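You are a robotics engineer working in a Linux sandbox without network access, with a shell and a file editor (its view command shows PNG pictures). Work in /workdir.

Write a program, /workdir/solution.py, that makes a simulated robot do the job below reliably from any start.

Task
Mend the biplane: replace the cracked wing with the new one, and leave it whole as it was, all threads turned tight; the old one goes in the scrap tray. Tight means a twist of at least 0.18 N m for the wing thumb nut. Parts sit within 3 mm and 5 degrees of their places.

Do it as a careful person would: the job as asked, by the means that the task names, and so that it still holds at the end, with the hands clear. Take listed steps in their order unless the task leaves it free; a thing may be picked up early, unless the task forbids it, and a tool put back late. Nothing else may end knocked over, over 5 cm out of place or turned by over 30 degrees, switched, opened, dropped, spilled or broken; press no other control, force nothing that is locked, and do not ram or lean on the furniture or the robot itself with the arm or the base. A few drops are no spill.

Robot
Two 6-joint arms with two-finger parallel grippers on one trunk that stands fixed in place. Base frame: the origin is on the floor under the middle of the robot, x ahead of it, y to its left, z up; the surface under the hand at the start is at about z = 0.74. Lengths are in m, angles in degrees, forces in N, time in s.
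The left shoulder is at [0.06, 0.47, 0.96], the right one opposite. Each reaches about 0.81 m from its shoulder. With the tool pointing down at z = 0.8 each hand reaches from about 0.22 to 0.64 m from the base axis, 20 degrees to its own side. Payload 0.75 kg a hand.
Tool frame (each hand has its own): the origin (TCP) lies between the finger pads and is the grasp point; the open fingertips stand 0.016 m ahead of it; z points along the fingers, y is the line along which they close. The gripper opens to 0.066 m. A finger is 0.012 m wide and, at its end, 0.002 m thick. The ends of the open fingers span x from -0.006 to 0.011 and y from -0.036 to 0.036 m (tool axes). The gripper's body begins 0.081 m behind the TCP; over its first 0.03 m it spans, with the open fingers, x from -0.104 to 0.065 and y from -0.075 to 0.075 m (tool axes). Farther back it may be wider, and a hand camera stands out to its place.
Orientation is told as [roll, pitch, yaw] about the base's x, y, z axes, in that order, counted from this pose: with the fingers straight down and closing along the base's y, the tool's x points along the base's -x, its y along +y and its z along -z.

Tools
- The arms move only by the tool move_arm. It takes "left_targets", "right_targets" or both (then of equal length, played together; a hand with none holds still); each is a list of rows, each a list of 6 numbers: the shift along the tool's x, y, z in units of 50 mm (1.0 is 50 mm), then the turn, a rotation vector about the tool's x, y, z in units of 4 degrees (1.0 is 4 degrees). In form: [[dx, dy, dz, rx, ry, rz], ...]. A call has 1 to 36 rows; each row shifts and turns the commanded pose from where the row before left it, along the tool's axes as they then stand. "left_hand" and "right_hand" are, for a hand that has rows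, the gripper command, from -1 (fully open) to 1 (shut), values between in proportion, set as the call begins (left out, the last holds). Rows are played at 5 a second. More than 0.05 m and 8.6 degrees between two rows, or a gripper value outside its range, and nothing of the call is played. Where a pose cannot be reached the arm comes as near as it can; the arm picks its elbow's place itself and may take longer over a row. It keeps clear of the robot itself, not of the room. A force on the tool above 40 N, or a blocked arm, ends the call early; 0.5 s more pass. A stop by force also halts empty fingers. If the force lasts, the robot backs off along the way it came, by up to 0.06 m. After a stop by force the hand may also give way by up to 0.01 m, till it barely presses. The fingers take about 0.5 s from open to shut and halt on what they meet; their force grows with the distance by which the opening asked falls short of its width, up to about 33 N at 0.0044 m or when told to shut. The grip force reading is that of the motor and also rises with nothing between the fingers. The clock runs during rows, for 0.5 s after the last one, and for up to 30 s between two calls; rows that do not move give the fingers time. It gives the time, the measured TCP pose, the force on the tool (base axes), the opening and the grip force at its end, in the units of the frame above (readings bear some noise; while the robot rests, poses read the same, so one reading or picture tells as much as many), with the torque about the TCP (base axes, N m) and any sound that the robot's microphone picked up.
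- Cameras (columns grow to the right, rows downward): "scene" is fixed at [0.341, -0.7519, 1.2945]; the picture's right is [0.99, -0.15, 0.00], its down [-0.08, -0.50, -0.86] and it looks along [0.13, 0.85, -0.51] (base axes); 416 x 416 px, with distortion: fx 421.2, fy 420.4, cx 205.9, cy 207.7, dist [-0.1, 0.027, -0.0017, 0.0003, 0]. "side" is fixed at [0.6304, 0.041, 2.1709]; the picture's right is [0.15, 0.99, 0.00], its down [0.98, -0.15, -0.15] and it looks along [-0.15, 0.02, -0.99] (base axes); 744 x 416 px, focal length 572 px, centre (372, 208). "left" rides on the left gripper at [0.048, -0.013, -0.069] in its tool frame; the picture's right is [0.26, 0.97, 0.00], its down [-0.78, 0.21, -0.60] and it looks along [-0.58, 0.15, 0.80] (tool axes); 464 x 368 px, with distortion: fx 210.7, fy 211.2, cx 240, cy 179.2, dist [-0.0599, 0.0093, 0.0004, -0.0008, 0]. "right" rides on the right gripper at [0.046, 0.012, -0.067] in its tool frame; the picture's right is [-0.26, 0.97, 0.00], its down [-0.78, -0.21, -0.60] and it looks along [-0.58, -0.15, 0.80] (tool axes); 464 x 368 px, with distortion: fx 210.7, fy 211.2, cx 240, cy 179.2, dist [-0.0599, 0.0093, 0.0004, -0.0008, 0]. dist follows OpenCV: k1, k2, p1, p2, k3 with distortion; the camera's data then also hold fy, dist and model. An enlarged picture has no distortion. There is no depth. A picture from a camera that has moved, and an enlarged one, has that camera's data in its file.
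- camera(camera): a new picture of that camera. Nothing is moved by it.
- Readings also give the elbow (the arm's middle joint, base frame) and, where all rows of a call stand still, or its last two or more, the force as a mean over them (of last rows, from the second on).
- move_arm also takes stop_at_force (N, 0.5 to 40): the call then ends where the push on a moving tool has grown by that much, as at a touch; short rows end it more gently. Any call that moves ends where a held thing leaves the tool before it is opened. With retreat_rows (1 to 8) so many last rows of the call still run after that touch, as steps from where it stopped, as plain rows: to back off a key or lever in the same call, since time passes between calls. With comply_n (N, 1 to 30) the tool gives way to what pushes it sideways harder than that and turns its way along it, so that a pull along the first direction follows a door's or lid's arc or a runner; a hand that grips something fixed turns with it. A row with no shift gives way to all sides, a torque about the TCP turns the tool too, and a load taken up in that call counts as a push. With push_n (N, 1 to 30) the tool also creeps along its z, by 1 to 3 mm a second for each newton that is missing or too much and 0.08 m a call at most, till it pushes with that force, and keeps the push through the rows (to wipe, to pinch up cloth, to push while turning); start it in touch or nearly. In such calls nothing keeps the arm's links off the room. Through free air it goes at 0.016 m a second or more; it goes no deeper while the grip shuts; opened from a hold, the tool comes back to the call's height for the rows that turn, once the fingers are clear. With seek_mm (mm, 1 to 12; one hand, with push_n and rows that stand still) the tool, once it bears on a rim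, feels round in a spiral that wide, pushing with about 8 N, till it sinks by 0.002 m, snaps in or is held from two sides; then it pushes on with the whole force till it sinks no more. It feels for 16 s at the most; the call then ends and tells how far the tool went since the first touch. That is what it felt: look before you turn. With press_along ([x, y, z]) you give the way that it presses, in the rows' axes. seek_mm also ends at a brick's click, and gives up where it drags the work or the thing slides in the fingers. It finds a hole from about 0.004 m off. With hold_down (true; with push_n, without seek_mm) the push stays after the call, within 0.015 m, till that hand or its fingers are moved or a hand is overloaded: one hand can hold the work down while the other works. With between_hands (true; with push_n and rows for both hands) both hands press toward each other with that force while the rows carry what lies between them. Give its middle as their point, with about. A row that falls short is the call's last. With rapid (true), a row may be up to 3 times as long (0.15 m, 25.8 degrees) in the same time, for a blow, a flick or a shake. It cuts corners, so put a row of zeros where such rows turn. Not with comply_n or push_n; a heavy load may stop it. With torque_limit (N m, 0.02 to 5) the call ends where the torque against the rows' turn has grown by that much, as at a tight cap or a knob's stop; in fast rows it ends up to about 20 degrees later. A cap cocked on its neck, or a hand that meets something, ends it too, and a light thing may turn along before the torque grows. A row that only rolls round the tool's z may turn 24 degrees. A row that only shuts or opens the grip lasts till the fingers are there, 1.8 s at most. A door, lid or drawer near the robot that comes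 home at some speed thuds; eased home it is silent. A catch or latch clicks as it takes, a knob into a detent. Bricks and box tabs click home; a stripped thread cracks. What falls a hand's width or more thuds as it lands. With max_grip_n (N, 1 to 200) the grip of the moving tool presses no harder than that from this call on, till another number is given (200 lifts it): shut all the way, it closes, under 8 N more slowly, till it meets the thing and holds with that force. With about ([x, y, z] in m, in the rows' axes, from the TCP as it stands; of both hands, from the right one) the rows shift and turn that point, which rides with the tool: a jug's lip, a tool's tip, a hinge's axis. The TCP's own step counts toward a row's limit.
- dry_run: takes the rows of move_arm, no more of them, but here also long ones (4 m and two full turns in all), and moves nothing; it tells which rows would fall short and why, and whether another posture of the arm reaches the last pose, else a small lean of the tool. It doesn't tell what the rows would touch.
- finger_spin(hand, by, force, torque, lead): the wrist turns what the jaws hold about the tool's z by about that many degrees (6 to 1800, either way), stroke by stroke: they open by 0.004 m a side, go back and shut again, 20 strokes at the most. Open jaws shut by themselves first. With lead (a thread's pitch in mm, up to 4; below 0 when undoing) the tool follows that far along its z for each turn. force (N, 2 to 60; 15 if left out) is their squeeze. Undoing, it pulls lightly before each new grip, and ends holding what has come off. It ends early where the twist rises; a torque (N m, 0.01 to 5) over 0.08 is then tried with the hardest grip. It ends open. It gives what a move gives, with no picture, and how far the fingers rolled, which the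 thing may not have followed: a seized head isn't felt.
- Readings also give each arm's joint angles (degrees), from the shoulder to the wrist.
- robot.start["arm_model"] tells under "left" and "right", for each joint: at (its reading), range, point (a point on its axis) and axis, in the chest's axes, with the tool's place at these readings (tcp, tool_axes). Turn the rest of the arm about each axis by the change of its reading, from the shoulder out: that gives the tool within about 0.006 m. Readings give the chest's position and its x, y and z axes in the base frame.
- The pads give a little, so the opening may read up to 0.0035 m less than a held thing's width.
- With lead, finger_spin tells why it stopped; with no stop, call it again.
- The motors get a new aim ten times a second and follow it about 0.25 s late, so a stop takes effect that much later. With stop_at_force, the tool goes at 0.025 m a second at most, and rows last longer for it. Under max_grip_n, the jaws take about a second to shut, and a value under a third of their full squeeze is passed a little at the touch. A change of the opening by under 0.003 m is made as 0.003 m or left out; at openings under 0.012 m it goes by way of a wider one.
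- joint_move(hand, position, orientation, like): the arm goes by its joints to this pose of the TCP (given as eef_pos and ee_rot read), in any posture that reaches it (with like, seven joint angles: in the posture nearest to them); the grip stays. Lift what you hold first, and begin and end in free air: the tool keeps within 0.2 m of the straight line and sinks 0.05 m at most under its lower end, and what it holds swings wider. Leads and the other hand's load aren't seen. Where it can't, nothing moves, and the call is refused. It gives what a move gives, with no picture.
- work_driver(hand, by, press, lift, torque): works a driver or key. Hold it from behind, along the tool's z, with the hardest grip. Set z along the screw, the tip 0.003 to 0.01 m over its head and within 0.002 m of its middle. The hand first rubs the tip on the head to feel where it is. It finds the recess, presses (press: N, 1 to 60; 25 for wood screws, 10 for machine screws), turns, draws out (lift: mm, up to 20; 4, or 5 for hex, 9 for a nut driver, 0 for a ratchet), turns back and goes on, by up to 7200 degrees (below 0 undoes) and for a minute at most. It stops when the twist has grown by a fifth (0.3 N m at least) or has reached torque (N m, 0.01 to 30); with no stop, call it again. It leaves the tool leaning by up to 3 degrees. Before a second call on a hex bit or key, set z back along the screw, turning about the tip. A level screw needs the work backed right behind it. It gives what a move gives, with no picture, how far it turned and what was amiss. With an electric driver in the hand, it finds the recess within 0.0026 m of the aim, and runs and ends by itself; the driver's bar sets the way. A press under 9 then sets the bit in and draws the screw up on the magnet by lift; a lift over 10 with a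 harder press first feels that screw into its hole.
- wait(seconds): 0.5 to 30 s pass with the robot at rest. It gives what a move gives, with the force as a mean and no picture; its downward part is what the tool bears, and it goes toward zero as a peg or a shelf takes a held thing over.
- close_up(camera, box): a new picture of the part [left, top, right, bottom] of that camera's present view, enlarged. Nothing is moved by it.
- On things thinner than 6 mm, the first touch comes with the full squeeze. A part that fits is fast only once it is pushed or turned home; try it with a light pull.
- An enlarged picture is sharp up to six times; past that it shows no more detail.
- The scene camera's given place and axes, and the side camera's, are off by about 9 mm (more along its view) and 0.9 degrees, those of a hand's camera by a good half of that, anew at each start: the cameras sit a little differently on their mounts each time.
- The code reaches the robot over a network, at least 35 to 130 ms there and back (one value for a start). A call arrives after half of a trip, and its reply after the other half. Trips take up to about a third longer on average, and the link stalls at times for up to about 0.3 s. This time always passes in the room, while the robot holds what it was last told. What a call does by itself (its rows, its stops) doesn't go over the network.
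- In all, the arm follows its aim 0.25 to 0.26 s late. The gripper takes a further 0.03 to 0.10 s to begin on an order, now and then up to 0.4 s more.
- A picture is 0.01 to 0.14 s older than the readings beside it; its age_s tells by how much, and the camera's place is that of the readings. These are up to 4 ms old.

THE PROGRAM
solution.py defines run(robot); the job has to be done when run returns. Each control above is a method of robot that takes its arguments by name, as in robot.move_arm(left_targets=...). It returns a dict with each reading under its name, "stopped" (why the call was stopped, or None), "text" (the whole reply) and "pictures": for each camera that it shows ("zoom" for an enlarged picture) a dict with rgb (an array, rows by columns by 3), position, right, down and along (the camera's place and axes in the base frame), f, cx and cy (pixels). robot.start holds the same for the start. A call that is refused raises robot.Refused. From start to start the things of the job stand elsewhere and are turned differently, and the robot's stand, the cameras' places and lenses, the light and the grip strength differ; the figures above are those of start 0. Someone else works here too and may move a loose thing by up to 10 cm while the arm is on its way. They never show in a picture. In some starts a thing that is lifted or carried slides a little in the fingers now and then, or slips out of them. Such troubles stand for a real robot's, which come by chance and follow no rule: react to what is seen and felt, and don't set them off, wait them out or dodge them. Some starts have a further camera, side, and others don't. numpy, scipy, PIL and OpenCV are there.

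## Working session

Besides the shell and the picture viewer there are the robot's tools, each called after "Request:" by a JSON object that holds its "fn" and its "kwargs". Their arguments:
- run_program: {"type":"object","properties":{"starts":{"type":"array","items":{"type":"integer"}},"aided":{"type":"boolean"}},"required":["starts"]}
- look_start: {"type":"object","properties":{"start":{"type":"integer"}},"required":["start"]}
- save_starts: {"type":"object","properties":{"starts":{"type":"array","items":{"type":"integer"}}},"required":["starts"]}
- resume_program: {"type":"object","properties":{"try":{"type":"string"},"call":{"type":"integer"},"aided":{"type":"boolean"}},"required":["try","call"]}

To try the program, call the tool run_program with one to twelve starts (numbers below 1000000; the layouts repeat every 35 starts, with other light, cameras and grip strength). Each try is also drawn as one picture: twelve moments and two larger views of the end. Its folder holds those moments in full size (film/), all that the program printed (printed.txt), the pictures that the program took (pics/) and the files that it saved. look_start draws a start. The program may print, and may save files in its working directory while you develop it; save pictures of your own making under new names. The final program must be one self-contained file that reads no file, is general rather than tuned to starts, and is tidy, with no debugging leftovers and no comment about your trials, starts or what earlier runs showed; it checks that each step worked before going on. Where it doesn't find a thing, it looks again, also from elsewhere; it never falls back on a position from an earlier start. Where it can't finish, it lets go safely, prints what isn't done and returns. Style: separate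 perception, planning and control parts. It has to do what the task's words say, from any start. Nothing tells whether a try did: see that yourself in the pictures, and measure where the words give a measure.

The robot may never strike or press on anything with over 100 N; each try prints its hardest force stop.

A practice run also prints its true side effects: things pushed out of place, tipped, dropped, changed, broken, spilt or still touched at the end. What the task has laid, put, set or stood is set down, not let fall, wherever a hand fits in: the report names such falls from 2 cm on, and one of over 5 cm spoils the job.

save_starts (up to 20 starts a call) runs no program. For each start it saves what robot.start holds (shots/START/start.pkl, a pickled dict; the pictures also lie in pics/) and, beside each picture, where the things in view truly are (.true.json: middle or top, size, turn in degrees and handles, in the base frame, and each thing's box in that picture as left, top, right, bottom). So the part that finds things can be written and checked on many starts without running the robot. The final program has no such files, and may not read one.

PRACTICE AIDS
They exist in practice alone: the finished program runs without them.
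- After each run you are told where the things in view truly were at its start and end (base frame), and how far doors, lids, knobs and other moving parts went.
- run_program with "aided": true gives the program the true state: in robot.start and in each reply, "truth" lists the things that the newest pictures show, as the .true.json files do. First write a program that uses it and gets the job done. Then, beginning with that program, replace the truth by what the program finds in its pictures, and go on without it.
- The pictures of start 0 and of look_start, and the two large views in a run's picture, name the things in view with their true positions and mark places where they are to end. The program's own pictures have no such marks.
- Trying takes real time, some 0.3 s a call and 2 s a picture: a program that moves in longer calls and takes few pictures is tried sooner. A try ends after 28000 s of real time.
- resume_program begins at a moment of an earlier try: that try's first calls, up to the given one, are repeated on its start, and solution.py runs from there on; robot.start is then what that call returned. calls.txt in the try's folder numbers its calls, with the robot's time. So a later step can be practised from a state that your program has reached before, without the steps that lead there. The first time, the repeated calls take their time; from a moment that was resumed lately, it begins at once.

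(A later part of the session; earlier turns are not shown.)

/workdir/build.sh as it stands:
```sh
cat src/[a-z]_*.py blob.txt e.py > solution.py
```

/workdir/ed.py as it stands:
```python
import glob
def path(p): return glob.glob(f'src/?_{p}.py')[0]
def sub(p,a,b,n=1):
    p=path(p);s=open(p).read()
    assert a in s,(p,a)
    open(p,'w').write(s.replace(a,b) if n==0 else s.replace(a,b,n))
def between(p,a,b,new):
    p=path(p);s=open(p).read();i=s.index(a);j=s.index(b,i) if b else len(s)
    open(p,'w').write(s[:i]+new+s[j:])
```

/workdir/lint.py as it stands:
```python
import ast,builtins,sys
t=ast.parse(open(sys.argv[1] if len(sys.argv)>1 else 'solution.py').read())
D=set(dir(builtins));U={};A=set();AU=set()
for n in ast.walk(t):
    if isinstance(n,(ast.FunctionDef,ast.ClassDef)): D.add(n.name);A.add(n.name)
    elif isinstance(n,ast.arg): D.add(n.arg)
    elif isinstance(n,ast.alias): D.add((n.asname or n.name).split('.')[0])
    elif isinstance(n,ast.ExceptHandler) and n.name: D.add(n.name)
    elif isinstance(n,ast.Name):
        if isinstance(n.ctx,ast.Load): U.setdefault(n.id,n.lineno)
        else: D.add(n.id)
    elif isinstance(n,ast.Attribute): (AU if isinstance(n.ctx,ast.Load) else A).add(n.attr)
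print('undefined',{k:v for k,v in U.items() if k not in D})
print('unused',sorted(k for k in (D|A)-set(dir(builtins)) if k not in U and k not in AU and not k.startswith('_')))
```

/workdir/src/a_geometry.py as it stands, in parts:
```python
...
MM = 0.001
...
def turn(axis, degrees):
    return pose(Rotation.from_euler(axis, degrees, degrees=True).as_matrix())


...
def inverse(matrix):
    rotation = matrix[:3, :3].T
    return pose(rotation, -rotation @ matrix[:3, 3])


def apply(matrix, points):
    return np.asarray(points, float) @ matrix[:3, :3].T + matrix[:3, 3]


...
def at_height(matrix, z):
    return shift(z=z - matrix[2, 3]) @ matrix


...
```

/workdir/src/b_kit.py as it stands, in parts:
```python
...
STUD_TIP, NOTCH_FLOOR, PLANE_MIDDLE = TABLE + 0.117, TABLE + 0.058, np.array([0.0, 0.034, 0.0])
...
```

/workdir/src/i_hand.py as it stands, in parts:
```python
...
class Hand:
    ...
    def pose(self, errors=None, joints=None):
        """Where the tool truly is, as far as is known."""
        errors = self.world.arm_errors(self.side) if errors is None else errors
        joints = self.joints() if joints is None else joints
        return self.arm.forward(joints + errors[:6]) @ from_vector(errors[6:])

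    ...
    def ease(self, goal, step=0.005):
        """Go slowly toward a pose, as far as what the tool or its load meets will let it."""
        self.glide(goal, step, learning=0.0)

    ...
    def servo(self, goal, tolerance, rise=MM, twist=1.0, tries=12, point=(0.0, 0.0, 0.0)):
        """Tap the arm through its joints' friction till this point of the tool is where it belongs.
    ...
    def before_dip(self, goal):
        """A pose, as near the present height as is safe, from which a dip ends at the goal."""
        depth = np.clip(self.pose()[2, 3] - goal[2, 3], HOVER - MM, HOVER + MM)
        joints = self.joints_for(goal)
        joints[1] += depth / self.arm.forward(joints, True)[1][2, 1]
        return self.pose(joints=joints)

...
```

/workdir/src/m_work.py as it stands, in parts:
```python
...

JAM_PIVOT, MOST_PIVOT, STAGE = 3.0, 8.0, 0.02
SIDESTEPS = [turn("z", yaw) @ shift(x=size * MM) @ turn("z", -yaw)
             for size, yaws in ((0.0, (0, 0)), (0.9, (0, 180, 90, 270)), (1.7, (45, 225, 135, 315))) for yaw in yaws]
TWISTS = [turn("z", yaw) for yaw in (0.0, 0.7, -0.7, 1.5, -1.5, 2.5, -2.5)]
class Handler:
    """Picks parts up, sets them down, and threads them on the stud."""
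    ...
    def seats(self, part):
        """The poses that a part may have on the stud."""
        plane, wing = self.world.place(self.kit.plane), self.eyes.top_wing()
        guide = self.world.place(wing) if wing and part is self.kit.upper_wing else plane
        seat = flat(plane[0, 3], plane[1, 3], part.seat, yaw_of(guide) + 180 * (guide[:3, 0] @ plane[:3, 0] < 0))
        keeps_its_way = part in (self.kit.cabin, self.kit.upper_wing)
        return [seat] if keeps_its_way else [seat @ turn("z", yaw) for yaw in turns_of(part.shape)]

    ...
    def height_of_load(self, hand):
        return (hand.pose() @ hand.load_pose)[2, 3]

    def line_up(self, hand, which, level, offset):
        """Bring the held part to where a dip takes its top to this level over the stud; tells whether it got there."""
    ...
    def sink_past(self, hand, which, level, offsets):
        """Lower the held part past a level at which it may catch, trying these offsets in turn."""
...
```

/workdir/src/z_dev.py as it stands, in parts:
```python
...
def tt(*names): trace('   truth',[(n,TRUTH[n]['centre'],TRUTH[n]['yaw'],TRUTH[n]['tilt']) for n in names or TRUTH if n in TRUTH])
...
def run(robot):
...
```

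```bash
cd /workdir; cat src/i_hand.py; grep -n "HOVER\b" src/*.py | head; grep -n "gate" src/b_kit.py
```

```text
class Setback(Exception):
    """A step did not work."""


class Lost(Setback):
    """A thing is not where it was last seen."""

    def __init__(self, thing, last_place, why="is not where it was last seen"):
        super().__init__(f"the {thing.name} {why}")
        self.thing, self.last_place = thing, last_place


class Dropped(Lost):
    """A part has left the fingers, and it is not known how it lies."""

    def __init__(self, part, last_place, why="slipped out of the fingers"):
        super().__init__(part, last_place, why)


class DeadEnd(Setback):
    """A search or a remedy has failed in spite of many tries."""


class Link:
    """The connection to the robot; keeps the newest readings."""

    def __init__(self, robot):
        self.robot, self.start, self.readings = robot, robot.start, robot.start

    def call(self, name, **arguments):
        try:
            reply = getattr(self.robot, name)(**arguments)
        except self.robot.Refused as refusal:
            raise Setback(f"the robot refused {name}: {refusal}")
        if "left_eef_pos" in reply:
            self.readings = reply
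        return reply

    def picture(self, camera, box=None):
        if box is None:
            return View(self.call("camera", camera=camera)["pictures"][camera])
        return View(self.call("close_up", camera=camera, box=[int(side) for side in box])["pictures"]["zoom"])


MOST_ROWS, ROW_SHIFT, ROW_TURN = 36, 0.049, np.radians(8.5)
ROW_UNITS = np.array([0.05] * 3 + [np.radians(4.0)] * 3)
STILL = np.zeros(6)
OPEN = 0.066
HOVER = 5.5 * MM

# How far each joint trails its aim: by friction when it turns, and under the arm's weight.
FRICTION = np.radians([0.1, 0.8, 0.43, 0.13, 0.17, 0.16])
SAG_SHOULDER, SAG_ELBOW = np.radians([-0.76, -0.62, -0.27]), np.radians([0.0, -0.48, 0.0])
JOINT_STIFFNESS, WRIST_STIFFNESS = 220.0, 0.175  # N m a radian, N m a degree
TAP = np.array([0.0025, 0.0025, 0.006])


class Hand:
    """Moves one tool to true poses, through the errors of its readings and the friction of its joints."""

    def __init__(self, link, world, side):
        self.link, self.world, self.side = link, world, side
        self.arm = Kinematics(link.start, side)
        self.sign = np.sign(self.arm.shoulder[1])
        self.load, self.load_pose, self.load_width = None, None, 0.0
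        self._joints = (None, None)
        self.aim = self.command(self.joints())
        view = View(link.start["pictures"][side])
        self.mount = find_mount(view, self.reading("width"), inverse(self.read_pose()) @ view.given)

    def reading(self, name):
        return self.link.readings[f"{self.side}_{name}"]

    def read_pose(self):
        rotation = Rotation.from_euler("xyz", self.reading("ee_rot"), degrees=True).as_matrix()
        return pose(rotation @ TOOL_DOWN, self.reading("eef_pos"))

    def joints(self):
        if self._joints[0] is not self.link.readings:
            seed = np.radians(self.reading("joint angles"))[JOINTS]
            self._joints = (self.link.readings, self.arm.inverse(self.read_pose(), seed))
        return self._joints[1]

    def pose(self, errors=None, joints=None):
        """Where the tool truly is, as far as is known."""
        errors = self.world.arm_errors(self.side) if errors is None else errors
        joints = self.joints() if joints is None else joints
        return self.arm.forward(joints + errors[:6]) @ from_vector(errors[6:])

    def wrist_roll(self, goal=None):
        """How far the wrist is rolled about the tool's z, now or at a pose."""
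        joints = self.joints() if goal is None else self.joints_for(goal)
        return float(np.degrees(joints[5]) * self.arm.roll_sign)

    def miss(self, goal):
        return difference(goal, self.pose())

    def joints_for(self, goal):
        """The joint readings at which the tool truly has this pose."""
        errors = self.world.arm_errors(self.side)
        return self.arm.posture(goal @ inverse(from_vector(errors[6:]))) - errors[:6]

    def reaches(self, goal, margin=0.0):
        joints = self.joints_for(goal)
        return norm(difference(goal, self.pose(joints=joints))) < 1e-3 and self.arm.allows(joints, margin)

    def keeps_off_robot(self, goals):
        """Whether the arm keeps clear of the robot itself on its way through these poses."""
        postures = list(np.linspace(self.joints(), self.joints_for(goals[0]), 10)) + [self.joints_for(goal) for goal in goals[1:]]
        aims = [self.aim] + [self.command(joints) for joints in postures]
        rows = [(to_vector(inverse(a) @ b) / ROW_UNITS).tolist() for a, b in zip(aims, aims[1:])]
        return "would meet" not in self.link.call("dry_run", **{f"{self.side}_targets": rows})["text"]

    def radius(self, point):
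        return norm((point - self.arm.shoulder)[:2])

    def outward(self, point):
        """The level direction from the shoulder to a point."""
        return turn("z", bearing(point - self.arm.shoulder))[:3, 0]

    def aside(self, distance):
        """The sideways shift of the tool after which its camera sees past a load to what was under it."""
        return shift(y=-distance * np.sign(self.mount[1, 3]))

    def within_reach(self, goal):
        """The pose, drawn toward the shoulder as far as it takes to reach it."""
        for distance in np.arange(0.0, 0.3, 0.01):
            nearer = shift(*-distance * self.outward(goal[:3, 3])) @ goal
            if self.reaches(nearer, margin=0.5):
                return nearer
        return goal

    def follow(self, aims):
        """Take the aim through these poses; tells whether it got to the last."""
        rows, last = [], self.aim
        for aim in aims:
            start, step = last, to_vector(inverse(last) @ aim)
            parts = int(max(norm(step[:3]) / ROW_SHIFT, norm(step[3:]) / ROW_TURN)) + 1
            for k in range(1, parts + 1):
                following = start @ from_vector(step * k / parts)
                rows.append(to_vector(inverse(last) @ following))
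                last = following
        return self.play(rows)

    def play(self, rows, **options):
        """Play rows of shifts and rotation vectors; tells whether they ran to their end."""
        for first in range(0, len(rows), MOST_ROWS):
            batch = np.array(rows[first:first + MOST_ROWS])
            reply = self.link.call("move_arm", **{f"{self.side}_targets": (batch / ROW_UNITS).tolist()}, **options)
            for row in batch:
                self.aim = self.aim @ from_vector(row)
            cut_short = bool(reply["stopped"]) or "out of reach" in reply["text"]
            if cut_short:
                trace("CUT", extra(reply))  #DEV
                self.aim = self.command(self.joints()) @ turn("z", self.twist() / WRIST_STIFFNESS * bool(self.load))
            if self.load and self.reading("width") < max(self.load_width - 8 * MM, 1.5 * MM):
                part, self.load = self.load, None
                raise Dropped(part, self.pose() @ self.load_pose)
            if cut_short:
                return False
        return True

    def command(self, joints, directions=0.0):
        """The aim that brings the joints to these angles when they turn in these directions."""
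        levers = np.sin(np.cumsum(joints[[1, 2, 4]]))
        sag = np.array([0, SAG_SHOULDER @ levers, SAG_ELBOW @ levers, 0, 0, 0])
        return self.arm.forward(joints + sag + FRICTION * directions)

    def correct_aim(self, shortfall):
        """The arm's own aim wanders from the sum of the rows; take it to lag by these joint angles."""
        self.aim = self.arm.forward(self.arm.inverse(self.aim, self.joints()) - shortfall)

    def path(self, target, step):
        """Joint angles along a straight line of the tool."""
        start = self.joints()
        ends = [self.arm.forward(joints)[:3, 3] for joints in (start, target)]
        turns = [self.arm.forward(start + (target - start) * t) for t in np.linspace(0, 1, 5)]
        angle = sum(norm(difference(a, b)[3:]) for a, b in zip(turns, turns[1:]))
        count = int(max(norm(ends[1] - ends[0]) / step, angle / np.radians(7.5))) + 1
        path = []
        for t in np.arange(count + 1) / count:
            blend = start + (target - start) * t
            path.append(self.arm.inverse(pose(self.arm.forward(blend)[:3, :3], ends[0] * (1 - t) + ends[1] * t), blend))
        return path

    def glide(self, goal, step, learning):
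        """Go straight to a pose, putting this share of what it misses down to the aim; tells whether it got near."""
        if not self.reaches(goal):
            raise Setback(f"the {self.side} hand does not reach {goal[:3, 3].round(3)}")
        path = self.path(self.joints_for(goal), step)
        directions = [np.clip((b - a) * (len(path) - 1) / np.radians(0.15), -1, 1) for a, b in zip(path, path[1:])]
        aims = [self.command(joints, way) for joints, way in zip(path[1:], directions)]
        arrived = self.follow(aims + [aims[-1], self.command(path[-1])]) and norm(self.miss(goal)[:3]) < 0.02
        trace("move", self.side, goal[:3, 3] * 1000, self.miss(goal) * S6, self.reading("ft_force"))  #DEV
        if arrived:
            self.correct_aim(learning * abs(directions[-1]) * np.clip(path[-1] - self.joints(), -0.03, 0.03))
        return arrived

    def move(self, goal, step=0.03, learning=0.3):
        """Go to a pose through free air."""
        if not self.glide(goal, step, learning):
            raise Setback(f"the {self.side} hand was held up on its way")

    def ease(self, goal, step=0.005):
        """Go slowly toward a pose, as far as what the tool or its load meets will let it."""
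        self.glide(goal, step, learning=0.0)

    def rise(self, height):
        if self.pose()[2, 3] < height - 0.01:
            self.move(self.within_reach(at_height(self.pose(), height)))

    def travel(self, goal, height):
        """Go to a pose, or as near as the arm reaches, by way of this height unless it is close by."""
        way = self.miss(goal)
        if norm(way[:2]) + 0.1 * norm(way[3:]) > 0.025:
            self.rise(height)
            if goal[2, 3] < height - 0.01:
                self.move(self.within_reach(at_height(goal, height)), step=0.045)
        self.move(self.within_reach(goal))

    def servo(self, goal, tolerance, rise=MM, twist=1.0, tries=12, point=(0.0, 0.0, 0.0)):
        """Tap the arm through its joints' friction till this point of the tool is where it belongs.

        The tool's pose comes from the function `goal`. Tells whether it got there.
        """
        axes = turn("z", bearing(self.pose()[:3, 3] - self.arm.shoulder))[:3, :3]
        limits = np.array([tolerance, tolerance, rise])
        strength, before, moves = np.ones(3), None, 0
        for count in range(tries + 3):
            error = (apply(goal(), point) - apply(self.pose(), point)) @ axes
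            twisted = moves < 3 and abs(self.miss(goal())[3:]).max() > np.radians(twist)
            off = abs(error) > limits
            far = (abs(error) > limits + 2 * MM).any()
            if count >= tries + 2 * far or not (off.any() or twisted):
                break
            if twisted or far:
                self.move(goal(), learning=0.5)
                before, moves = None, moves + 1
                continue
            if before is not None:
                progress = np.where(abs(before) > limits, 1 - error / (before + 1e-9), 1.0)
                strength *= np.where(progress < 0.3, 1.25, np.where(progress > 1.5, 0.75, 1.0))
                self.aim = shift(*(axes @ (-0.3 * error * (progress < 0.3)))) @ self.aim
            tap = off * np.sign(error) * np.minimum((TAP + 0.5 * abs(error)) * strength, 3 * TAP)
            centre = shift(*(axes @ (off * error))) @ self.command(self.joints())
            self.follow([shift(*(axes @ tap)) @ centre, centre])
            before = error
        trace("servo FAILED" if off.any() else "servo", count, moves, error * 1000, np.degrees(self.miss(goal())[3:]))  #DEV
        return not off.any()

    def before_dip(self, goal):
        """A pose, as near the present height as is safe, from which a dip ends at the goal."""
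        depth = np.clip(self.pose()[2, 3] - goal[2, 3], HOVER - MM, HOVER + MM)
        joints = self.joints_for(goal)
        joints[1] += depth / self.arm.forward(joints, True)[1][2, 1]
        return self.pose(joints=joints)

    def dip(self, depth):
        """Sink by the shoulder alone, which keeps the tool from straying sideways; it gives way to what it meets."""
        joints = self.joints()
        shoulder = np.eye(6)[1]
        angle = -depth / self.arm.forward(joints, True)[1][2, 1]
        aims = [self.command(joints + shoulder * angle * t, shoulder * np.sign(angle)) for t in (0.0, 0.25, 0.5, 0.75, 1.0, 1.0)]
        self.follow(aims)

    def press(self, joints, force):
        """Lean straight down with about this force, from the posture of these joint angles; the wrist keeps its roll."""
        per_newton = -self.arm.forward(joints, True)[1][2] * (0, 1, 1, 0, 0, 0) / JOINT_STIFFNESS
        end = self.arm.inverse(self.command(joints), joints) + force * per_newton
        for _ in range(2):
            start = self.arm.inverse(self.aim, self.joints())
            end[5] = start[5]
            self.follow([self.arm.forward(start + (end - start) * t) for t in (1 / 3, 2 / 3, 1)])
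            lacking = force - self.push()
            if abs(lacking) < 4.5:
                return
            trace("PRESS", force, self.push(), self.reading("ft_force"))  #DEV
            self.correct_aim(0.6 * lacking * per_newton)

    def push(self):
        """How hard the tool presses down, less the shoulder's friction, which also reads as an outward force."""
        force = np.array(self.reading("ft_force"))
        return force[2] - 0.3 * force @ self.outward(self.pose()[:3, 3])

    def roll(self, degrees, rate=23.5, **options):
        """Turn the tool about its own axis, by `rate` degrees a row; tells whether it turned all the way."""
        count = int(abs(degrees) / rate) + 1
        return self.play([[0, 0, 0, 0, 0, np.radians(degrees / count)]] * count, **options)

    def twist(self):
        """The torque with which the wrist rolls the tool, by its motor."""
        return -float(np.dot(self.reading("torque"), self.read_pose()[:3, 2]))

    def grip(self, part, place, width=None):
        """Shut the fingers on a part that has this pose."""
        self.load_width = width or part.width
        self.set_grip(0.0)
        if abs(self.reading("width") - self.load_width) > 4 * MM:
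            self.set_grip(min(self.load_width + 0.024, OPEN))
            raise Setback(f"the fingers did not close on the {part.name}")
        self.load, self.load_pose = part, inverse(self.pose()) @ place

    def let_go(self, width=OPEN):
        self.load = None
        self.set_grip(width)

    def set_grip(self, width):
        self.play([STILL], **{f"{self.side}_hand": float(np.clip(1 - 2 * width / OPEN, -1, 1))})


src/i_hand.py:49:HOVER = 5.5 * MM
src/i_hand.py:253:        depth = np.clip(self.pose()[2, 3] - goal[2, 3], HOVER - MM, HOVER + MM)
src/m_work.py:161:            hand.ease(at_height(self.seats(part)[which], level + HOVER) @ inverse(hand.load_pose))
287:    With its top at `gate` it enters the notch, the slots or the thread.
292:    def __init__(self, name, shape, seat, gate, height, bore, width, aside, depth):
294:        self.seat, self.gate = self.level, TABLE + gate * MM
```

```bash
cd /workdir; for f in runs/03[3-9]*/out.txt runs/04*/out.txt; do awk -v f=$(basename $(dirname $f)) '$2=="seat"{ n=$3; v=($3=="cabin")?$4:$5; s=s" "substr(n,1,3)":"v } END{print f, s}' $f; done | grep ":" | cut -c1-200
```

```text
034_start56  new:0.0 cab:-0.0 upp:8.9 upp:9.0 upp:0.1
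034_start59  new:0.1 cab:0.0 upp:0.0
034_start61  new:0.5 cab:3.8 cab:3.5 upp:6.0 upp:6.6 upp:1.6 upp:0.0
034_start63  cab:-0.1 upp:7.0 upp:7.1
034_start64  new:16.6 new:10.7 new:0.5 cab:0.0 upp:-0.1
034_start66  new:-0.3 cab:0.1 upp:-0.1
034_start67  new:-0.0 cab:-0.0 upp:-0.1
035_start68  new:-0.1 cab:2.2 cab:1.5 upp:-0.5
035_start70  new:-0.7 cab:0.6 upp:0.4
035_start71  new:-0.1 cab:0.3 upp:2.1 upp:0.1
035_start72  new:0.6 cab:16.8 cab:12.1 cab:1.8 cab:0.3 upp:6.2 upp:6.6
035_start73  new:4.4 new:-0.7 cab:2.1 cab:2.2 upp:5.8 upp:-0.7
035_start74  new:-3.8 cab:0.0 upp:-0.3
035_start76  new:1.1 cab:-0.1 upp:0.1
035_start77  new:1.7 new:0.1 cab:0.1 upp:-0.1
035_start78  new:-0.7 cab:-0.0 upp:6.1 upp:6.1 upp:-0.1
043_start80  new:2.9 new:0.4 cab:-0.0 upp:1.6 upp:0.4
043_start81  new:-0.5 cab:0.4 upp:-0.1
043_start83  new:0.2 cab:0.2 upp:0.5
043_start84  new:-0.3 cab:-0.1 upp:0.2
043_start85  new:0.7 cab:-0.1 upp:1.5
043_start86  new:0.1 cab:-0.2 upp:0.4
043_start87  new:1.4 cab:0.2 upp:6.2 upp:5.9 upp:0.4
045_start88  new:-0.8 cab:-0.2 upp:-0.2
045_start89  new:-0.3 cab:-0.0 upp:6.4 upp:6.1
045_start90  new:0.2 cab:0.2 upp:0.4
045_start91  new:0.6 cab:0.0 upp:0.4
045_start92  new:-0.2 cab:-0.0 upp:0.1
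045_start93  new:-0.3 cab:-0.0 upp:0.3
045_start95  new:-0.1 cab:-0.2 upp:0.0
045_start96  new:-0.4 cab:1.8 cab:0.4 upp:-0.4
045_start97  new:0.3 cab:-0.4 upp:6.7 upp:6.8 upp:0.6
```

```bash
cd /workdir; sed -n 280,326p src/b_kit.py; for r in 034_start56 034_start61 034_start63 035_start72 035_start73 035_start78 043_start87 045_start97; do echo "== $r"; n=$(awk '$2=="seat" && $3=="upper"{print $1; exit}' runs/$r/out.txt); awk -v n=$n '$1>=n-4 && $1<=n+75' runs/$r/out.txt | grep -E "seat upper|dip upper|PROBE|SETBACK|=====|lined|load upper" | cut -c1-150 | awk '{if($2=="load"){p=$(NF-1); if(p+0>1||p+0<-1) print "     ",$1,"pivot",p} else print}' | head -24; done
```

```text
    def __init__(self, name, shape, level):
        self.name, self.shape, self.level, self.carrier = name, shape, level, None


class Part(Thing):
    """A thing that goes on the stud, with its top at `seat` above the table and a hole `bore` long.

    With its top at `gate` it enters the notch, the slots or the thread.
    It is held across `width`, with the TCP `aside` from its hole and the fingertips `depth` under its top,
    but no lower than the one of its `floors` that it lies on.
    """

    def __init__(self, name, shape, seat, gate, height, bore, width, aside, depth):
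        super().__init__(name, shape, TABLE + seat * MM)
        self.seat, self.gate = self.level, TABLE + gate * MM
        self.height, self.bore, self.width, self.aside, self.depth = np.array([height, bore, width, aside, depth]) * MM
        self.floors = [TABLE]


STUD_TIP, NOTCH_FLOOR, PLANE_MIDDLE = TABLE + 0.117, TABLE + 0.058, np.array([0.0, 0.034, 0.0])
REST_TOP, TRAY_RIM, TRAY_FLOOR = TABLE + 0.014, TABLE + 0.022, TABLE + 0.004


class Kit:
    def __init__(self):
        self.plane = Thing("biplane", Fuselage(), NOTCH_FLOOR)
        self.tray = Thing("scrap tray", Tray(), TRAY_RIM)
        self.old_wing = Part("cracked wing", Wing(100, False, cracked_at=38), 64, 86, 6, 6, 46, 28, 17)
        self.new_wing = Part("new wing", Wing(100, False), 64, 86, 6, 6, 46, 28, 17)
        self.cabin = Part("cabin", Cabin(), 100, 116, 36, 36, 45, 3, 16.5)
        self.upper_wing = Part("upper wing", Wing(112, True), 106, 112, 48, 6, 46, 28, 17)
        self.nut = Part("thumb nut", Nut(), 119, 125, 13, 13, 28, 0, 15)
        self.parts = [self.old_wing, self.new_wing, self.cabin, self.upper_wing, self.nut]
        self.wings = [self.old_wing, self.new_wing, self.upper_wing]
        self.things = [self.plane, self.tray] + self.parts
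        self.new_wing.level = REST_TOP + self.new_wing.height
        self.old_wing.floors.append(TRAY_FLOOR)
        self.new_wing.floors.append(REST_TOP)
        self.nut.floors.append(self.upper_wing.seat + 1.2 * MM)
        for part in (self.old_wing, self.cabin, self.upper_wing, self.nut):
            part.carrier = self.plane

    def mounted(self):
        """The parts on the plane, from the bottom up."""
        return [part for part in self.parts if part.carrier is self.plane]


== 034_start56
274 PROBE hover upper wing off [-2.   0.6] z [0.818, 0.867] yaw -1.0 tilt 0 plane [0.397, 0.107, 0.799] 180.0 0
      276 pivot -4.27
276 dip upper wing 3.1 off [ 0.48 -0.81] pivot 3.7 [-3.4, 2.7, -0.2]
      278 pivot -5.69
278 seat upper wing 8.9 [2.9, -1.0, 7.8]
      280 pivot -6.23
280 seat upper wing 9.0 [-3.8, 4.6, 5.6]
281 PROBE caught upper wing off [-1.   0.6] z [0.796, 0.864] yaw -1.0 tilt 5 plane [0.399, 0.107, 0.8] 180.0 2
316 lined up 4 [ 1.22 -0.47  0.09] [ 0.58  0.55 -0.73]
317 PROBE hover upper wing off [-0.3  0.5] z [0.808, 0.859] yaw 0.0 tilt 1 plane [0.399, 0.106, 0.799] 177.0 0
319 dip upper wing 3.7 off [0.86 0.  ] pivot 15.8 [-0.7, 1.2, 3.0]
      321 pivot -1.27
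321 seat upper wing 0.1 [-1.8, 2.0, 2.0]
325 PROBE released upper wing off [-0.3  0.5] z [0.798, 0.846] yaw 0.0 tilt 0 plane [0.399, 0.106, 0.799] 177.0 0
325 ===== 9 put on and tighten the thumb nut t 501.7
351 lined up 1 [0.21 0.27 0.06] [ 0.17  0.28 -0.34]
352 PROBE hover thumb nut off [-0.3  1.5] z [0.862, 0.876] yaw 1.0 tilt 1 plane [0.399, 0.106, 0.799] 177.0 0
== 034_start61
347 PROBE hover upper wing off [-1.3 -0.4] z [0.819, 0.87] yaw 0.0 tilt 1 plane [0.369, 0.021, 0.799] 142.0 0
349 dip upper wing 4.3 off [0.97 0.52] pivot 5.5 [-2.2, 4.5, 2.5]
      351 pivot -4.72
351 seat upper wing 6.0 [-8.0, 10.7, -1.5]
      353 pivot -6.08
353 seat upper wing 6.6 [-7.6, 7.9, 1.8]
354 PROBE caught upper wing off [0.9 0. ] z [0.795, 0.865] yaw 0.0 tilt 6 plane [0.37, 0.021, 0.799] 142.0 1
      356 pivot -1.05
369 lined up 1 [-0.15  0.5   0.36] [0.78 0.89 0.3 ]
370 PROBE hover upper wing off [-1.9  0.4] z [0.807, 0.86] yaw 0.0 tilt 1 plane [0.37, 0.021, 0.799] 142.0 1
372 dip upper wing -0.0 off [-0.57  0.71] pivot 17.0 [-2.8, 4.3, 2.6]
374 dip upper wing 0.0 off [-0.75  0.88] pivot 17.7 [1.1, -0.8, 4.6]
375 PROBE blocked upper wing off [-0.5  0.2] z [0.804, 0.854] yaw 0.0 tilt 0 plane [0.37, 0.021, 0.799] 142.0 1
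378 PROBE unseated upper wing off [ 0.1 -0.6] z [0.798, 0.846] yaw 0.0 tilt 0 plane [0.369, 0.021, 0.799] 142.0 0
378 SETBACK the upper wing may not sit on its seat [391.63  46.87 846.  ]
405 lined up 1 [0.09 0.2  1.3 ] [ 0.05  0.15 -0.31]
406 PROBE hover upper wing off [-0.7 -1.2] z [0.819, 0.868] yaw 0.0 tilt 0 plane [0.369, 0.021, 0.799] 142.0 0
      408 pivot -5.31
408 dip upper wing 0.6 off [-1.88  0.54] pivot 5.6 [-8.3, 10.4, 1.0]
409 PROBE blocked upper wing off [ 0.1 -0.6] z [0.804, 0.874] yaw 0.0 tilt 6 plane [0.369, 0.021, 0.799] 142.0 0
      411 pivot -7.51
417 lined up 1 [-0.27  0.28 -0.1 ] [ 0.04  0.34 -0.02]
418 PROBE hover upper wing off [-1.3 -0.4] z [0.82, 0.869] yaw 0.0 tilt 0 plane [0.369, 0.021, 0.799] 142.0 0
420 dip upper wing 3.7 off [0.9  0.16] pivot 12.8 [-6.2, 7.5, -0.1]
== 034_start63
328 PROBE hover upper wing off [0.7 0.9] z [0.821, 0.87] yaw -2.0 tilt 1 plane [0.399, -0.012, 0.799] -150.0 0
330 dip upper wing 3.2 off [ 0.43 -0.67] pivot 0.9 [-5.8, 10.6, 0.2]
      332 pivot 3.07
332 seat upper wing 7.0 [4.3, -7.8, 6.5]
      334 pivot 3.1
334 seat upper wing 7.1 [-1.2, 1.7, 4.8]
335 PROBE caught upper wing off [-0.6  0.5] z [0.798, 0.859] yaw -1.0 tilt 3 plane [0.399, -0.012, 0.799] -150.0 0
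347 lined up 1 [ 0.28 -0.02  0.31] [ 0.3   0.31 -0.02]
348 PROBE hover upper wing off [-0.6  0.5] z [0.807, 0.856] yaw -2.0 tilt 1 plane [0.399, -0.013, 0.799] -150.0 0
350 dip upper wing -0.4 off [0.26 0.3 ] pivot 5.3 [-2.6, 2.8, 1.6]
352 dip upper wing 0.7 off [0.1  0.51] pivot 5.3 [-2.1, 3.0, 2.0]
354 dip upper wing 1.0 off [-0.26  0.48] pivot 5.3 [-2.0, 1.9, 2.6]
355 PROBE blocked upper wing off [-0.6  0.5] z [0.801, 0.852] yaw -2.0 tilt 1 plane [0.399, -0.013, 0.799] -150.0 0
361 lined up 1 [ 0.17 -0.1  -0.32] [0.37 0.78 0.16]
362 PROBE hover upper wing off [0.7 0.9] z [0.808, 0.859] yaw -1.0 tilt 1 plane [0.4, -0.013, 0.799] -150.0 0
364 dip upper wing -1.0 off [-0.01  0.58] pivot 5.3 [0.7, -0.8, 2.6]
366 dip upper wing 1.6 off [ 0.06 -0.2 ] pivot 5.3 [-5.6, 7.8, -0.5]
368 dip upper wing 2.0 off [-0.02  0.6 ] pivot 5.3 [1.9, -3.8, 0.7]
369 PROBE blocked upper wing off [ 0.2 -0. ] z [0.8, 0.851] yaw -2.0 tilt 1 plane [0.4, -0.013, 0.799] -150.0 0
376 lined up 1 [-0.42 -0.32 -0.1 ] [ 0.48  0.36 -0.05]
377 PROBE hover upper wing off [-0.1  1.4] z [0.807, 0.857] yaw -2.0 tilt 1 plane [0.4, -0.013, 0.799] -150.0 0
379 dip upper wing -1.9 off [-0.78  0.76] pivot 5.2 [0.2, -0.9, 2.9]
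381 dip upper wing -1.0 off [-1.08  0.7 ] pivot 6.1 [-2.1, 3.0, 3.9]
383 dip upper wing 0.3 off [-0.37 -0.11] pivot 6.2 [-6.0, 7.9, -0.1]
== 035_start72
411 lined up 2 [-0.35  0.08  0.24] [ 0.04  0.56 -0.14]
413 dip upper wing 4.0 off [ 0.05 -0.66] pivot 0.9 [-5.9, 7.4, -0.9]
      415 pivot -2.99
415 seat upper wing 6.2 [-3.4, 5.1, 0.7]
      417 pivot -3.65
417 seat upper wing 6.6 [-9.0, 11.3, 0.8]
      432 pivot -9.31
432 lined up 1 [-0.43  0.29 -7.04] [ 7.36 -5.89 -0.51]
      434 pivot -1.94
434 dip upper wing -2.5 off [ 0.75 -0.64] pivot 17.0 [-4.7, 4.1, 7.2]
436 dip upper wing -2.5 off [ 0.78 -0.53] pivot 17.2 [-4.6, 6.3, 6.0]
438 SETBACK the upper wing may not sit on its seat [363.18  35.97 846.  ]
442 ===== 9 put on and tighten the thumb nut t 615.0
470 lined up 2 [0.07 0.33 0.02] [ 0.4   0.15 -0.65]
== 035_start73
448 dip upper wing -0.3 off [0.21 0.94] pivot 2.6 [1.9, -0.9, 3.3]
450 dip upper wing 5.1 off [1.46 0.86] pivot 2.6 [-6.1, 3.1, 0.0]
      452 pivot -1.98
452 seat upper wing 5.8 [3.0, -2.7, 1.5]
      454 pivot -1.36
454 seat upper wing -0.7 [-5.7, 3.1, -1.9]
457 ===== 9 put on and tighten the thumb nut t 634.0
483 lined up 1 [-0.01 -0.02  0.23] [ 0.22 -0.01  0.21]
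== 035_start78
288 lined up 1 [ 0.04  0.19 -0.16] [-0.19  0.06 -0.03]
290 dip upper wing 4.1 off [ 0.51 -0.37] pivot 0.4 [0.4, -1.3, 3.0]
      292 pivot -4.19
292 seat upper wing 6.1 [2.6, -2.9, 7.1]
294 seat upper wing 6.1 [-6.3, 4.6, 5.9]
302 lined up 1 [ 0.09 -0.11 -0.21] [0.51 0.42 0.21]
304 dip upper wing 4.7 off [ 0.23 -0.44] pivot 8.6 [0.4, 0.0, 3.5]
      306 pivot -1.29
306 seat upper wing -0.1 [0.8, 0.5, 2.2]
309 ===== 9 put on and tighten the thumb nut t 466.9
326 SETBACK the thumb nut slipped out of the fingers [514.57 647.59 894.74]
350 lined up 1 [-0.32  0.17  0.56] [0.49 0.54 0.01]
367 SETBACK the fingers did not close on the thumb nut [0. 0. 0.]
== 043_start87
336 PROBE hover upper wing off [0.6 1. ] z [0.821, 0.871] yaw 0.0 tilt 1 plane [0.407, 0.003, 0.799] -141.0 0
338 dip upper wing 6.2 off [-0.1  -0.74] pivot 0.7 [-6.8, 9.2, 0.3]
      340 pivot -3.49
340 seat upper wing 6.2 [3.5, -4.2, 8.0]
      342 pivot -3.42
342 seat upper wing 5.9 [0.6, -1.3, 8.1]
343 PROBE caught upper wing off [0.8 0.3] z [0.798, 0.859] yaw -3.0 tilt 3 plane [0.407, 0.003, 0.799] -140.0 0
      358 pivot -12.73
371 lined up 2 [ 0.49 -0.07  0.04] [-0.18 -0.04  0.07]
372 PROBE hover upper wing off [-0.6  0.2] z [0.809, 0.858] yaw -1.0 tilt 0 plane [0.407, 0.003, 0.799] -140.0 0
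374 dip upper wing 5.2 off [ 0.33 -0.63] pivot 19.3 [-0.9, 2.6, 3.1]
      376 pivot -1.82
376 seat upper wing 0.4 [2.0, -5.6, 2.1]
380 PROBE released upper wing off [ 0.1 -0.5] z [0.798, 0.846] yaw -1.0 tilt 0 plane [0.407, 0.003, 0.799] -140.0 0
380 ===== 9 put on and tighten the thumb nut t 567.3
414 lined up 2 [ 0.25  0.27 -0.04] [0.39 0.57 0.08]
415 PROBE hover thumb nut off [0. 1.] z [0.863, 0.877] yaw -60.0 tilt 1 plane [0.407, 0.003, 0.799] -140.0 0
== 045_start97
431 PROBE hover upper wing off [0.4 1.4] z [0.817, 0.866] yaw 1.0 tilt 1 plane [0.412, 0.026, 0.799] -151.0 0
433 dip upper wing 3.6 off [ 0.04 -0.18] pivot 0.6 [-3.6, 3.6, 1.1]
      435 pivot 2.13
435 seat upper wing 6.7 [1.7, -2.8, 6.9]
      437 pivot 2.82
437 seat upper wing 6.8 [-5.9, 6.7, 4.4]
438 PROBE caught upper wing off [-0.5  1.8] z [0.798, 0.859] yaw 2.0 tilt 3 plane [0.412, 0.026, 0.799] -151.0 0
446 lined up 1 [-0.09 -0.33  0.03] [ 0.67  0.44 -0.12]
447 PROBE hover upper wing off [-0.1  0.5] z [0.808, 0.857] yaw 1.0 tilt 1 plane [0.412, 0.025, 0.799] -151.0 0
449 dip upper wing 3.1 off [-0.18  0.36] pivot 4.3 [-2.0, 1.5, 2.0]
451 seat upper wing 0.6 [3.0, -4.8, 1.8]
455 PROBE released upper wing off [-0.1  0.5] z [0.798, 0.846] yaw 1.0 tilt 0 plane [0.412, 0.025, 0.799] -151.0 0
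455 ===== 9 put on and tighten the thumb nut t 777.2
486 lined up 1 [-0.5  0.4  2.6] [0.79 0.42 0.15]
487 PROBE hover thumb nut off [-0.9  1. ] z [0.859, 0.872] yaw -60.0 tilt 1 plane [0.412, 0.025, 0.799] -151.0 0
```

```bash
cd /workdir; cat src/n_nut.py; cat blob.py; grep -n "before_dip\|line_up\|sink_past" src/*.py
```

```text
# =============================================================================
# Control: the thumb nut
# =============================================================================

PITCH = MM
ROLL_END = 162.0
TURNING_DEPTH = 8 * MM  # keeps the fingertips from rubbing on the wing
LIGHT_PRESS, DRAWING_PRESS, FIRM_PRESS = 6.0, 8.5, 10.5
BINDING, JUST_TIGHT, TIGHT, VERY_TIGHT = 0.14, 0.22, 0.245, 0.33  # N m as read, which takes in some friction of the wrist


class NutWork:
    """Turns the thumb nut stroke by stroke, leaning on it so that the light plane does not turn along."""

    def __init__(self, handler):
        self.handler, self.scout, self.room = handler, handler.scout, handler.room
        self.kit, self.eyes, self.world, self.nut = handler.kit, handler.eyes, handler.world, handler.kit.nut
        self.on_thread = True

    def hold(self, hand, roll, depth):
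        """The grasp on the nut that has the wrist at this roll."""
        hold = grasp(self.nut, depth=depth)
        return hold @ turn("z", roll - hand.wrist_roll(self.world.place(self.nut) @ hold))

    def stroke(self, hand, degrees, rate=23.5, **options):
        """Turn the held nut; tells whether it turned all the way."""
        start = hand.wrist_roll()
        complete = hand.roll(degrees, rate, **options)
        self.nut.level = np.clip(self.nut.level - PITCH * (hand.wrist_roll() - start) / 360, self.nut.seat, self.nut.gate)
        trace("stroke", round(hand.wrist_roll() - start), round(self.nut.level, 4), round(hand.twist(), 3), hand.reading("ft_force"), round(hand.pose()[2, 3], 4))  #DEV
        return complete

    def release(self, hand, width=OPEN):
        hand.press(hand.joints(), 0.0)
        hand.let_go(width)

    def grip(self, hand, roll, depth=TURNING_DEPTH):
        """Take a new grip on the mounted nut, with the wrist at this roll."""
        if hand.load:
            self.release(hand, 0.045)
            hand.roll(roll - hand.wrist_roll())
            self.world.loosen(self.kit.plane, 0.001, 2.0)
            self.scout.check(hand, self.kit.plane)
            goal = self.world.place(self.nut) @ self.hold(hand, roll, depth)
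            hand.servo(lambda: goal, MM, rise=1.5 * MM, twist=1.2, tries=8)
        else:
            self.handler.approach(hand, self.nut, lambda: self.hold(hand, roll, depth))
        hand.grip(self.nut, self.world.place(self.nut))

    def undo(self, hand):
        """Unscrew the nut; ends with it in the hand, clear of the stud."""
        nut, stuck = self.nut, True
        for _ in range(16):
            last_stroke = nut.level > nut.gate - 0.5 * PITCH
            self.grip(hand, ROLL_END, nut.depth - MM if last_stroke else TURNING_DEPTH)
            posture = hand.joints()
            if stuck:
                level = nut.level
                hand.press(posture, FIRM_PRESS)
                self.stroke(hand, -20.0, rate=3.0)
                stuck = hand.twist() < -BINDING
                if stuck:
                    nut.level = level
                    continue
            if nut.level < nut.gate or self.on_thread:
                hand.press(posture, LIGHT_PRESS)
                self.stroke(hand, -ROLL_END - hand.wrist_roll(), torque_limit=0.15)
            if last_stroke and self.comes_off(hand):
                return
        raise Setback("the thumb nut does not come off")

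    def comes_off(self, hand):
        """Lift the nut; if the plane comes along, set it down again."""
        nut = self.nut
        hand.press(hand.joints(), 0.0)
        start = hand.pose()
        hand.load_pose = inverse(start) @ self.world.place(nut)
        nut.carrier, self.on_thread = None, False
        self.world.forget(nut)
        hand.ease(shift(z=0.016) @ start, step=0.004)
        self.world.loosen(self.kit.plane, 0.002, 3.0)
        rise = self.eyes.rise_of(Snapshot(hand), self.kit.upper_wing)
        if rise is not None and abs(rise) < 5 * MM:
            return True
        nut.carrier, self.on_thread = self.kit.plane, True
        self.world.known.append(nut)
        hand.ease(start, step=0.004)
        return False

    def carry_plane(self, hand, target):
        """Lift the plane a little by its tight nut, and set it down at this pose."""
        plane, start = self.kit.plane, self.world.place(self.nut)
        ends = start, target @ inverse(self.world.place(plane)) @ start
        outward = bearing(hand.outward(start[:3, 3])) - yaw_of(start)
        holds = [grasp(self.nut, outward, lean) for lean in range(0, -36, -5)]
        holds = [hold for hold in holds if all(hand.reaches(shift(z=0.03) @ end @ hold, margin=2.0) for end in ends)]
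        if not holds:
            raise Setback("the plane is out of reach")
        self.handler.approach(hand, self.nut, lambda: holds[0])
        hand.grip(self.nut, self.world.place(self.nut))
        goal = target @ inverse(self.world.place(plane)) @ hand.pose()
        hand.move(shift(z=0.01) @ hand.pose(), step=0.004)
        hand.move(shift(z=0.01) @ goal, step=0.005)
        hand.ease(goal, step=0.003)
        hand.let_go()
        self.world.put(plane, target, 0.005, 5.0)
        hand.move(hand.within_reach(shift(z=0.03) @ hand.pose()))
        if not self.eyes.sight_plane(Snapshot(hand)):
            self.scout.find(plane, target, hand)

    def start_thread(self, hand):
        which = self.handler.thread_on(hand)
        self.handler.enter_mounted(self.nut, self.handler.seats(self.nut)[which])
        self.nut.level = self.nut.gate

    def run_down(self, hand):
        """Turn the held nut as far as the wrist rolls; tells whether it met its seat."""
        near_seat = self.nut.level < self.nut.seat + 1.3 * PITCH
        hand.press(hand.joints(), FIRM_PRESS)
        return not self.stroke(hand, ROLL_END - hand.wrist_roll(), 5.0 if near_seat else 23.5, torque_limit=0.12)

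    def rubs(self, hand):
        """Whether the fingertips have slid down to the wing, where their friction would pass for the nut's."""
        return hand.pose()[2, 3] - FINGERTIP < self.kit.upper_wing.seat + MM

    def draw_up(self, hand, force):
        """Turn on by small steps; gives the most twist that the nut took over three steps in a row."""
        hand.press(hand.joints(), force)
        twists, most = [], 0.0
        while most < VERY_TIGHT and len(twists) < 24 and sum(twist > BINDING for twist in twists) < 12:
            hand.roll(3.0)
            if self.rubs(hand) or hand.reading("width") < self.nut.width - 2.5 * MM:
                break
            twists.append(hand.twist())
            most = max(most, sum(twists[-3:]) / 3)
        trace("draw up", force, round(most, 3), np.array(twists), hand.reading("ft_force"), hand.reading("finger_force"), hand.reading("width"), round(hand.pose()[2, 3], 4))  #DEV
        return most

    def tighten(self, hand):
        """Run the nut down, and draw it up till it takes the full twist also with a new grip."""
        plane, force, draws, heading = self.kit.plane, DRAWING_PRESS, [], None
        for stroke in range(16):
            if stroke or not hand.load:
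                self.grip(hand, -ROLL_END)
            if draws and abs(wrap(yaw_of(self.world.place(plane)) - heading)) > 4.0:
                force += 3.0
            if not draws and not self.run_down(hand):
                continue
            if hand.wrist_roll() > ROLL_END - 75:
                self.grip(hand, 0.0)
            heading = yaw_of(self.world.place(plane))
            most = self.draw_up(hand, force)
            self.world.loosen(plane, 0.001, 8.0)
            if most > BINDING:
                draws.append(most)
            if most > JUST_TIGHT and self.nut.level > self.nut.seat + 2 * PITCH:
                self.undo(hand)
                raise Setback("the thumb nut bound before its seat")
            if len(draws) > 1 and max(draws) >= (TIGHT if len(draws) < 4 else JUST_TIGHT):
                self.release(hand)
                self.nut.level = self.nut.seat
                hand.move(hand.within_reach(shift(z=0.04) @ hand.pose()))
                return
            if len(draws) == 5:
                break
        raise Setback("the thumb nut does not come tight")


import sys,pickle,base64,zlib,glob
f=glob.glob(f'runs/{sys.argv[1]}*/ck_{sys.argv[2]}.pkl')[0]
open('blob.txt','w').write('BLOB=%r\n'%base64.b64encode(zlib.compress(open(f,'rb').read())).decode());print(f,'call',pickle.load(open(f,'rb')))
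src/i_hand.py:251:    def before_dip(self, goal):
src/m_work.py:129:    def line_up(self, hand, which, level, offset):
src/m_work.py:136:            miss = apply(hand.before_dip(contact), mouth) - apply(hand.pose(), mouth)
src/m_work.py:140:            hand.servo(lambda: hand.before_dip(contact), 0.4 * MM, rise=1.5 * MM, twist=0.7, point=mouth)
src/m_work.py:155:    def sink_past(self, hand, which, level, offsets):
src/m_work.py:162:            if self.line_up(hand, which, level, offsets[self.misses.get(catch, 0) % len(offsets)]):
src/m_work.py:182:        self.sink_past(hand, which, STUD_TIP + part.bore, SIDESTEPS)
src/m_work.py:204:            self.sink_past(hand, which, part.gate, TWISTS)
```

```bash
cd /workdir; cat > tmp/e3.py <<'EOF'
import sys; sys.path.insert(0,'.')
from ed import *
sub('hand','''    def before_dip(self, goal):
        """A pose, as near the present height as is safe, from which a dip ends at the goal."""
        depth = np.clip(self.pose()[2, 3] - goal[2, 3], HOVER - MM, HOVER + MM)
''','''    def before_dip(self, goal, hover):
        """A pose about this far above the goal, as near the present height as may be, from which a dip ends there."""
        depth = np.clip(self.pose()[2, 3] - goal[2, 3], hover - MM, hover + MM)
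''')
sub('hand','''HOVER = 5.5 * MM
''','')
sub('work','''JAM_PIVOT, MOST_PIVOT, STAGE = 3.0, 8.0, 0.02
''','''JAM_PIVOT, MOST_PIVOT = 3.0, 8.0
STAGE, HOVER = 0.02, 5.5 * MM
''')
sub('work','def line_up(self, hand, which, level, offset):','def line_up(self, hand, which, level, offset, hover):')
sub('work','miss = apply(hand.before_dip(contact), mouth)','miss = apply(hand.before_dip(contact, hover), mouth)')
sub('work','hand.servo(lambda: hand.before_dip(contact), 0.4','hand.servo(lambda: hand.before_dip(contact, hover), 0.4')
sub('work','def sink_past(self, hand, which, level, offsets):','def sink_past(self, hand, which, level, offsets, hover=HOVER):')
sub('work','level + HOVER) @ inverse','level + hover) @ inverse')
sub('work','% len(offsets)]):','% len(offsets)], hover):')
sub('work','''        try:
            self.sink_past(hand, which, part.gate, TWISTS)
''','''        on_the_stud = STUD_TIP + part.bore - part.gate
        try:
            self.sink_past(hand, which, part.gate, TWISTS, min(HOVER, on_the_stud / 4))
''')
EOF
python3 tmp/e3.py; cat > e.py <<'EOF'
def experiment(job):
    LAST[0]=8
    job.run();tt()
EOF
python3 blob.py 045_start89 8; sh build.sh; python3 lint.py
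```

```text
runs/045_start89/ck_8.pkl call (363, 8)
undefined {}
unused ['persistent_id', 'persistent_load', 'sys', 'time', 'truth']
```

Request:
{"fn": "resume_program", "kwargs": {"try": "045_start89", "call": 363, "aided": true}}

```text
start 89: the program ran to its end; ended at 681 s after 34 calls; force stops 0; side effects: none; picture: runs/046_start89/film.png
truly, at the start (base frame, m): biplane fuselage middle [0.397, 0.021, 0.799], turned -172.0 degrees; new wing middle [0.391, 0.318, 0.757], turned -85.0 degrees; red cabin block middle [0.393, 0.055, 0.822], turned -172.0 degrees; upper wing middle [0.393, 0.055, 0.822], turned -172.0 degrees; wing thumb nut middle [0.393, 0.055, 0.852], turned -172.0 degrees; cracked wing middle [0.393, 0.055, 0.801], turned -172.0 degrees; scrap tray top [0.5, -0.25, 0.744], turned -90.0 degrees; scrap tray middle [0.5, -0.25, 0.751], turned -90.0 degrees
truly, at the end (base frame, m): biplane fuselage middle [0.399, 0.026, 0.799], turned -169.0 degrees; new wing middle [0.393, 0.059, 0.801], turned -169.0 degrees; red cabin block middle [0.393, 0.059, 0.822], turned -170.0 degrees; upper wing middle [0.393, 0.059, 0.822], turned -169.0 degrees; wing thumb nut middle [0.505, 0.465, 0.746], turned 152.0 degrees; cracked wing middle [0.502, -0.251, 0.747], turned 89.0 degrees; scrap tray top [0.5, -0.25, 0.744], turned -90.0 degrees; wing rest middle [0.393, 0.319, 0.747], turned -83.0 degrees; scrap tray middle [0.5, -0.25, 0.751], turned -90.0 degrees
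```

```bash
cd /workdir; awk '$1>=385' runs/046_start89/out.txt | grep -v " update " | cut -c1-170
```

```text
385 load upper wing 182 0.93 [-0.01 -0.    0.05 -0.06  0.01  0.02]
385 lined up 1 [ 0.01 -0.3   0.1 ] [-0.04 -0.05  0.06]
386 PROBE hover upper wing off [-0.4  0.1] z [0.82, 0.868] yaw 0.0 tilt 0 plane [0.399, 0.026, 0.799] -169.0 0
388 load upper wing 182 0.93 [-0.06 -0.   -0.01  0.02 -0.06 -0.02]
388 dip upper wing 4.7 off [ 0.29 -0.52] pivot 0.7 [-5.2, 6.7, 1.4]
389 move left [360.56  53.06 843.63] [-0.43  0.56 -1.58  0.13  0.15 -0.05] [6.1, -8.4, 4.2]
390 load upper wing 174 0.88 [ 0.01  0.01  0.19 -0.08  0.25  0.01]
390 seat upper wing -0.2 [6.1, -8.4, 4.2]
392 move left [360.89  52.59 885.31] [ 0.74 -1.3  -1.11  0.08  0.1  -0.14] [-1.2, 1.9, -3.3]
393 rise of upper wing 166 0.11775977371841773
394 PROBE released upper wing off [-0.4  0.1] z [0.798, 0.846] yaw 0.0 tilt 0 plane [0.399, 0.026, 0.799] -169.0 0
395 move left [360.15  53.93 930.  ] [-0.46  0.27  2.19  0.08  0.11 -0.02] [-0.7, 0.6, -2.4]
396 move left [ 360.61   53.66 1070.  ] [-0.66 -0.13 -3.76  0.18  0.07  0.17] [6.6, -8.7, 6.5]
397 move left [ 299.9  470.1 1070. ] [ 1.18  0.85 -1.29  0.18  0.4   0.05] [1.2, 0.1, 1.6]
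397    truth [('biplane fuselage', [0.399, 0.026, 0.799], -169.0, 0), ('new wing', [0.393, 0.059, 0.801], -169.0, 0), ('red cabin block', [0.393, 0.059, 0.822], -170.0, 0
```

```bash
cd /workdir; cat > e.py <<'EOF'
_settle=Handler.settle;ONCE=[1]
def settle(self,hand,which):
    if ONCE and hand.load is self.kit.upper_wing:
        ONCE.clear();seats=self.seats
        self.seats=lambda part:[s@turn('z',3.0) for s in seats(part)]
        hand.ease(at_height(self.seats(hand.load)[which],self.height_of_load(hand))@inverse(hand.load_pose))
        try: return _settle(self,hand,which)
        finally: del self.seats
    return _settle(self,hand,which)
Handler.settle=settle
def experiment(job):
    LAST[0]=8
    job.run();tt()
EOF
sh build.sh
```

```text
(no output)
```

Request:
{"fn": "resume_program", "kwargs": {"try": "045_start89", "call": 363, "aided": true}}

```text
start 89: the program ran to its end; ended at 699 s after 56 calls; force stops 0; side effects: none; picture: runs/047_start89/film.png
truly, at the start (base frame, m): biplane fuselage middle [0.397, 0.021, 0.799], turned -172.0 degrees; new wing middle [0.391, 0.318, 0.757], turned -85.0 degrees; red cabin block middle [0.393, 0.055, 0.822], turned -172.0 degrees; upper wing middle [0.393, 0.055, 0.822], turned -172.0 degrees; wing thumb nut middle [0.393, 0.055, 0.852], turned -172.0 degrees; cracked wing middle [0.393, 0.055, 0.801], turned -172.0 degrees; scrap tray top [0.5, -0.25, 0.744], turned -90.0 degrees; scrap tray middle [0.5, -0.25, 0.751], turned -90.0 degrees
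truly, at the end (base frame, m): biplane fuselage middle [0.399, 0.026, 0.799], turned -169.0 degrees; new wing middle [0.393, 0.059, 0.801], turned -168.0 degrees; red cabin block middle [0.393, 0.06, 0.822], turned -169.0 degrees; upper wing middle [0.393, 0.059, 0.822], turned -168.0 degrees; wing thumb nut middle [0.505, 0.465, 0.746], turned 152.0 degrees; cracked wing middle [0.502, -0.251, 0.747], turned 89.0 degrees; scrap tray top [0.5, -0.25, 0.744], turned -90.0 degrees; wing rest middle [0.393, 0.319, 0.747], turned -83.0 degrees; scrap tray middle [0.5, -0.25, 0.751], turned -90.0 degrees
```

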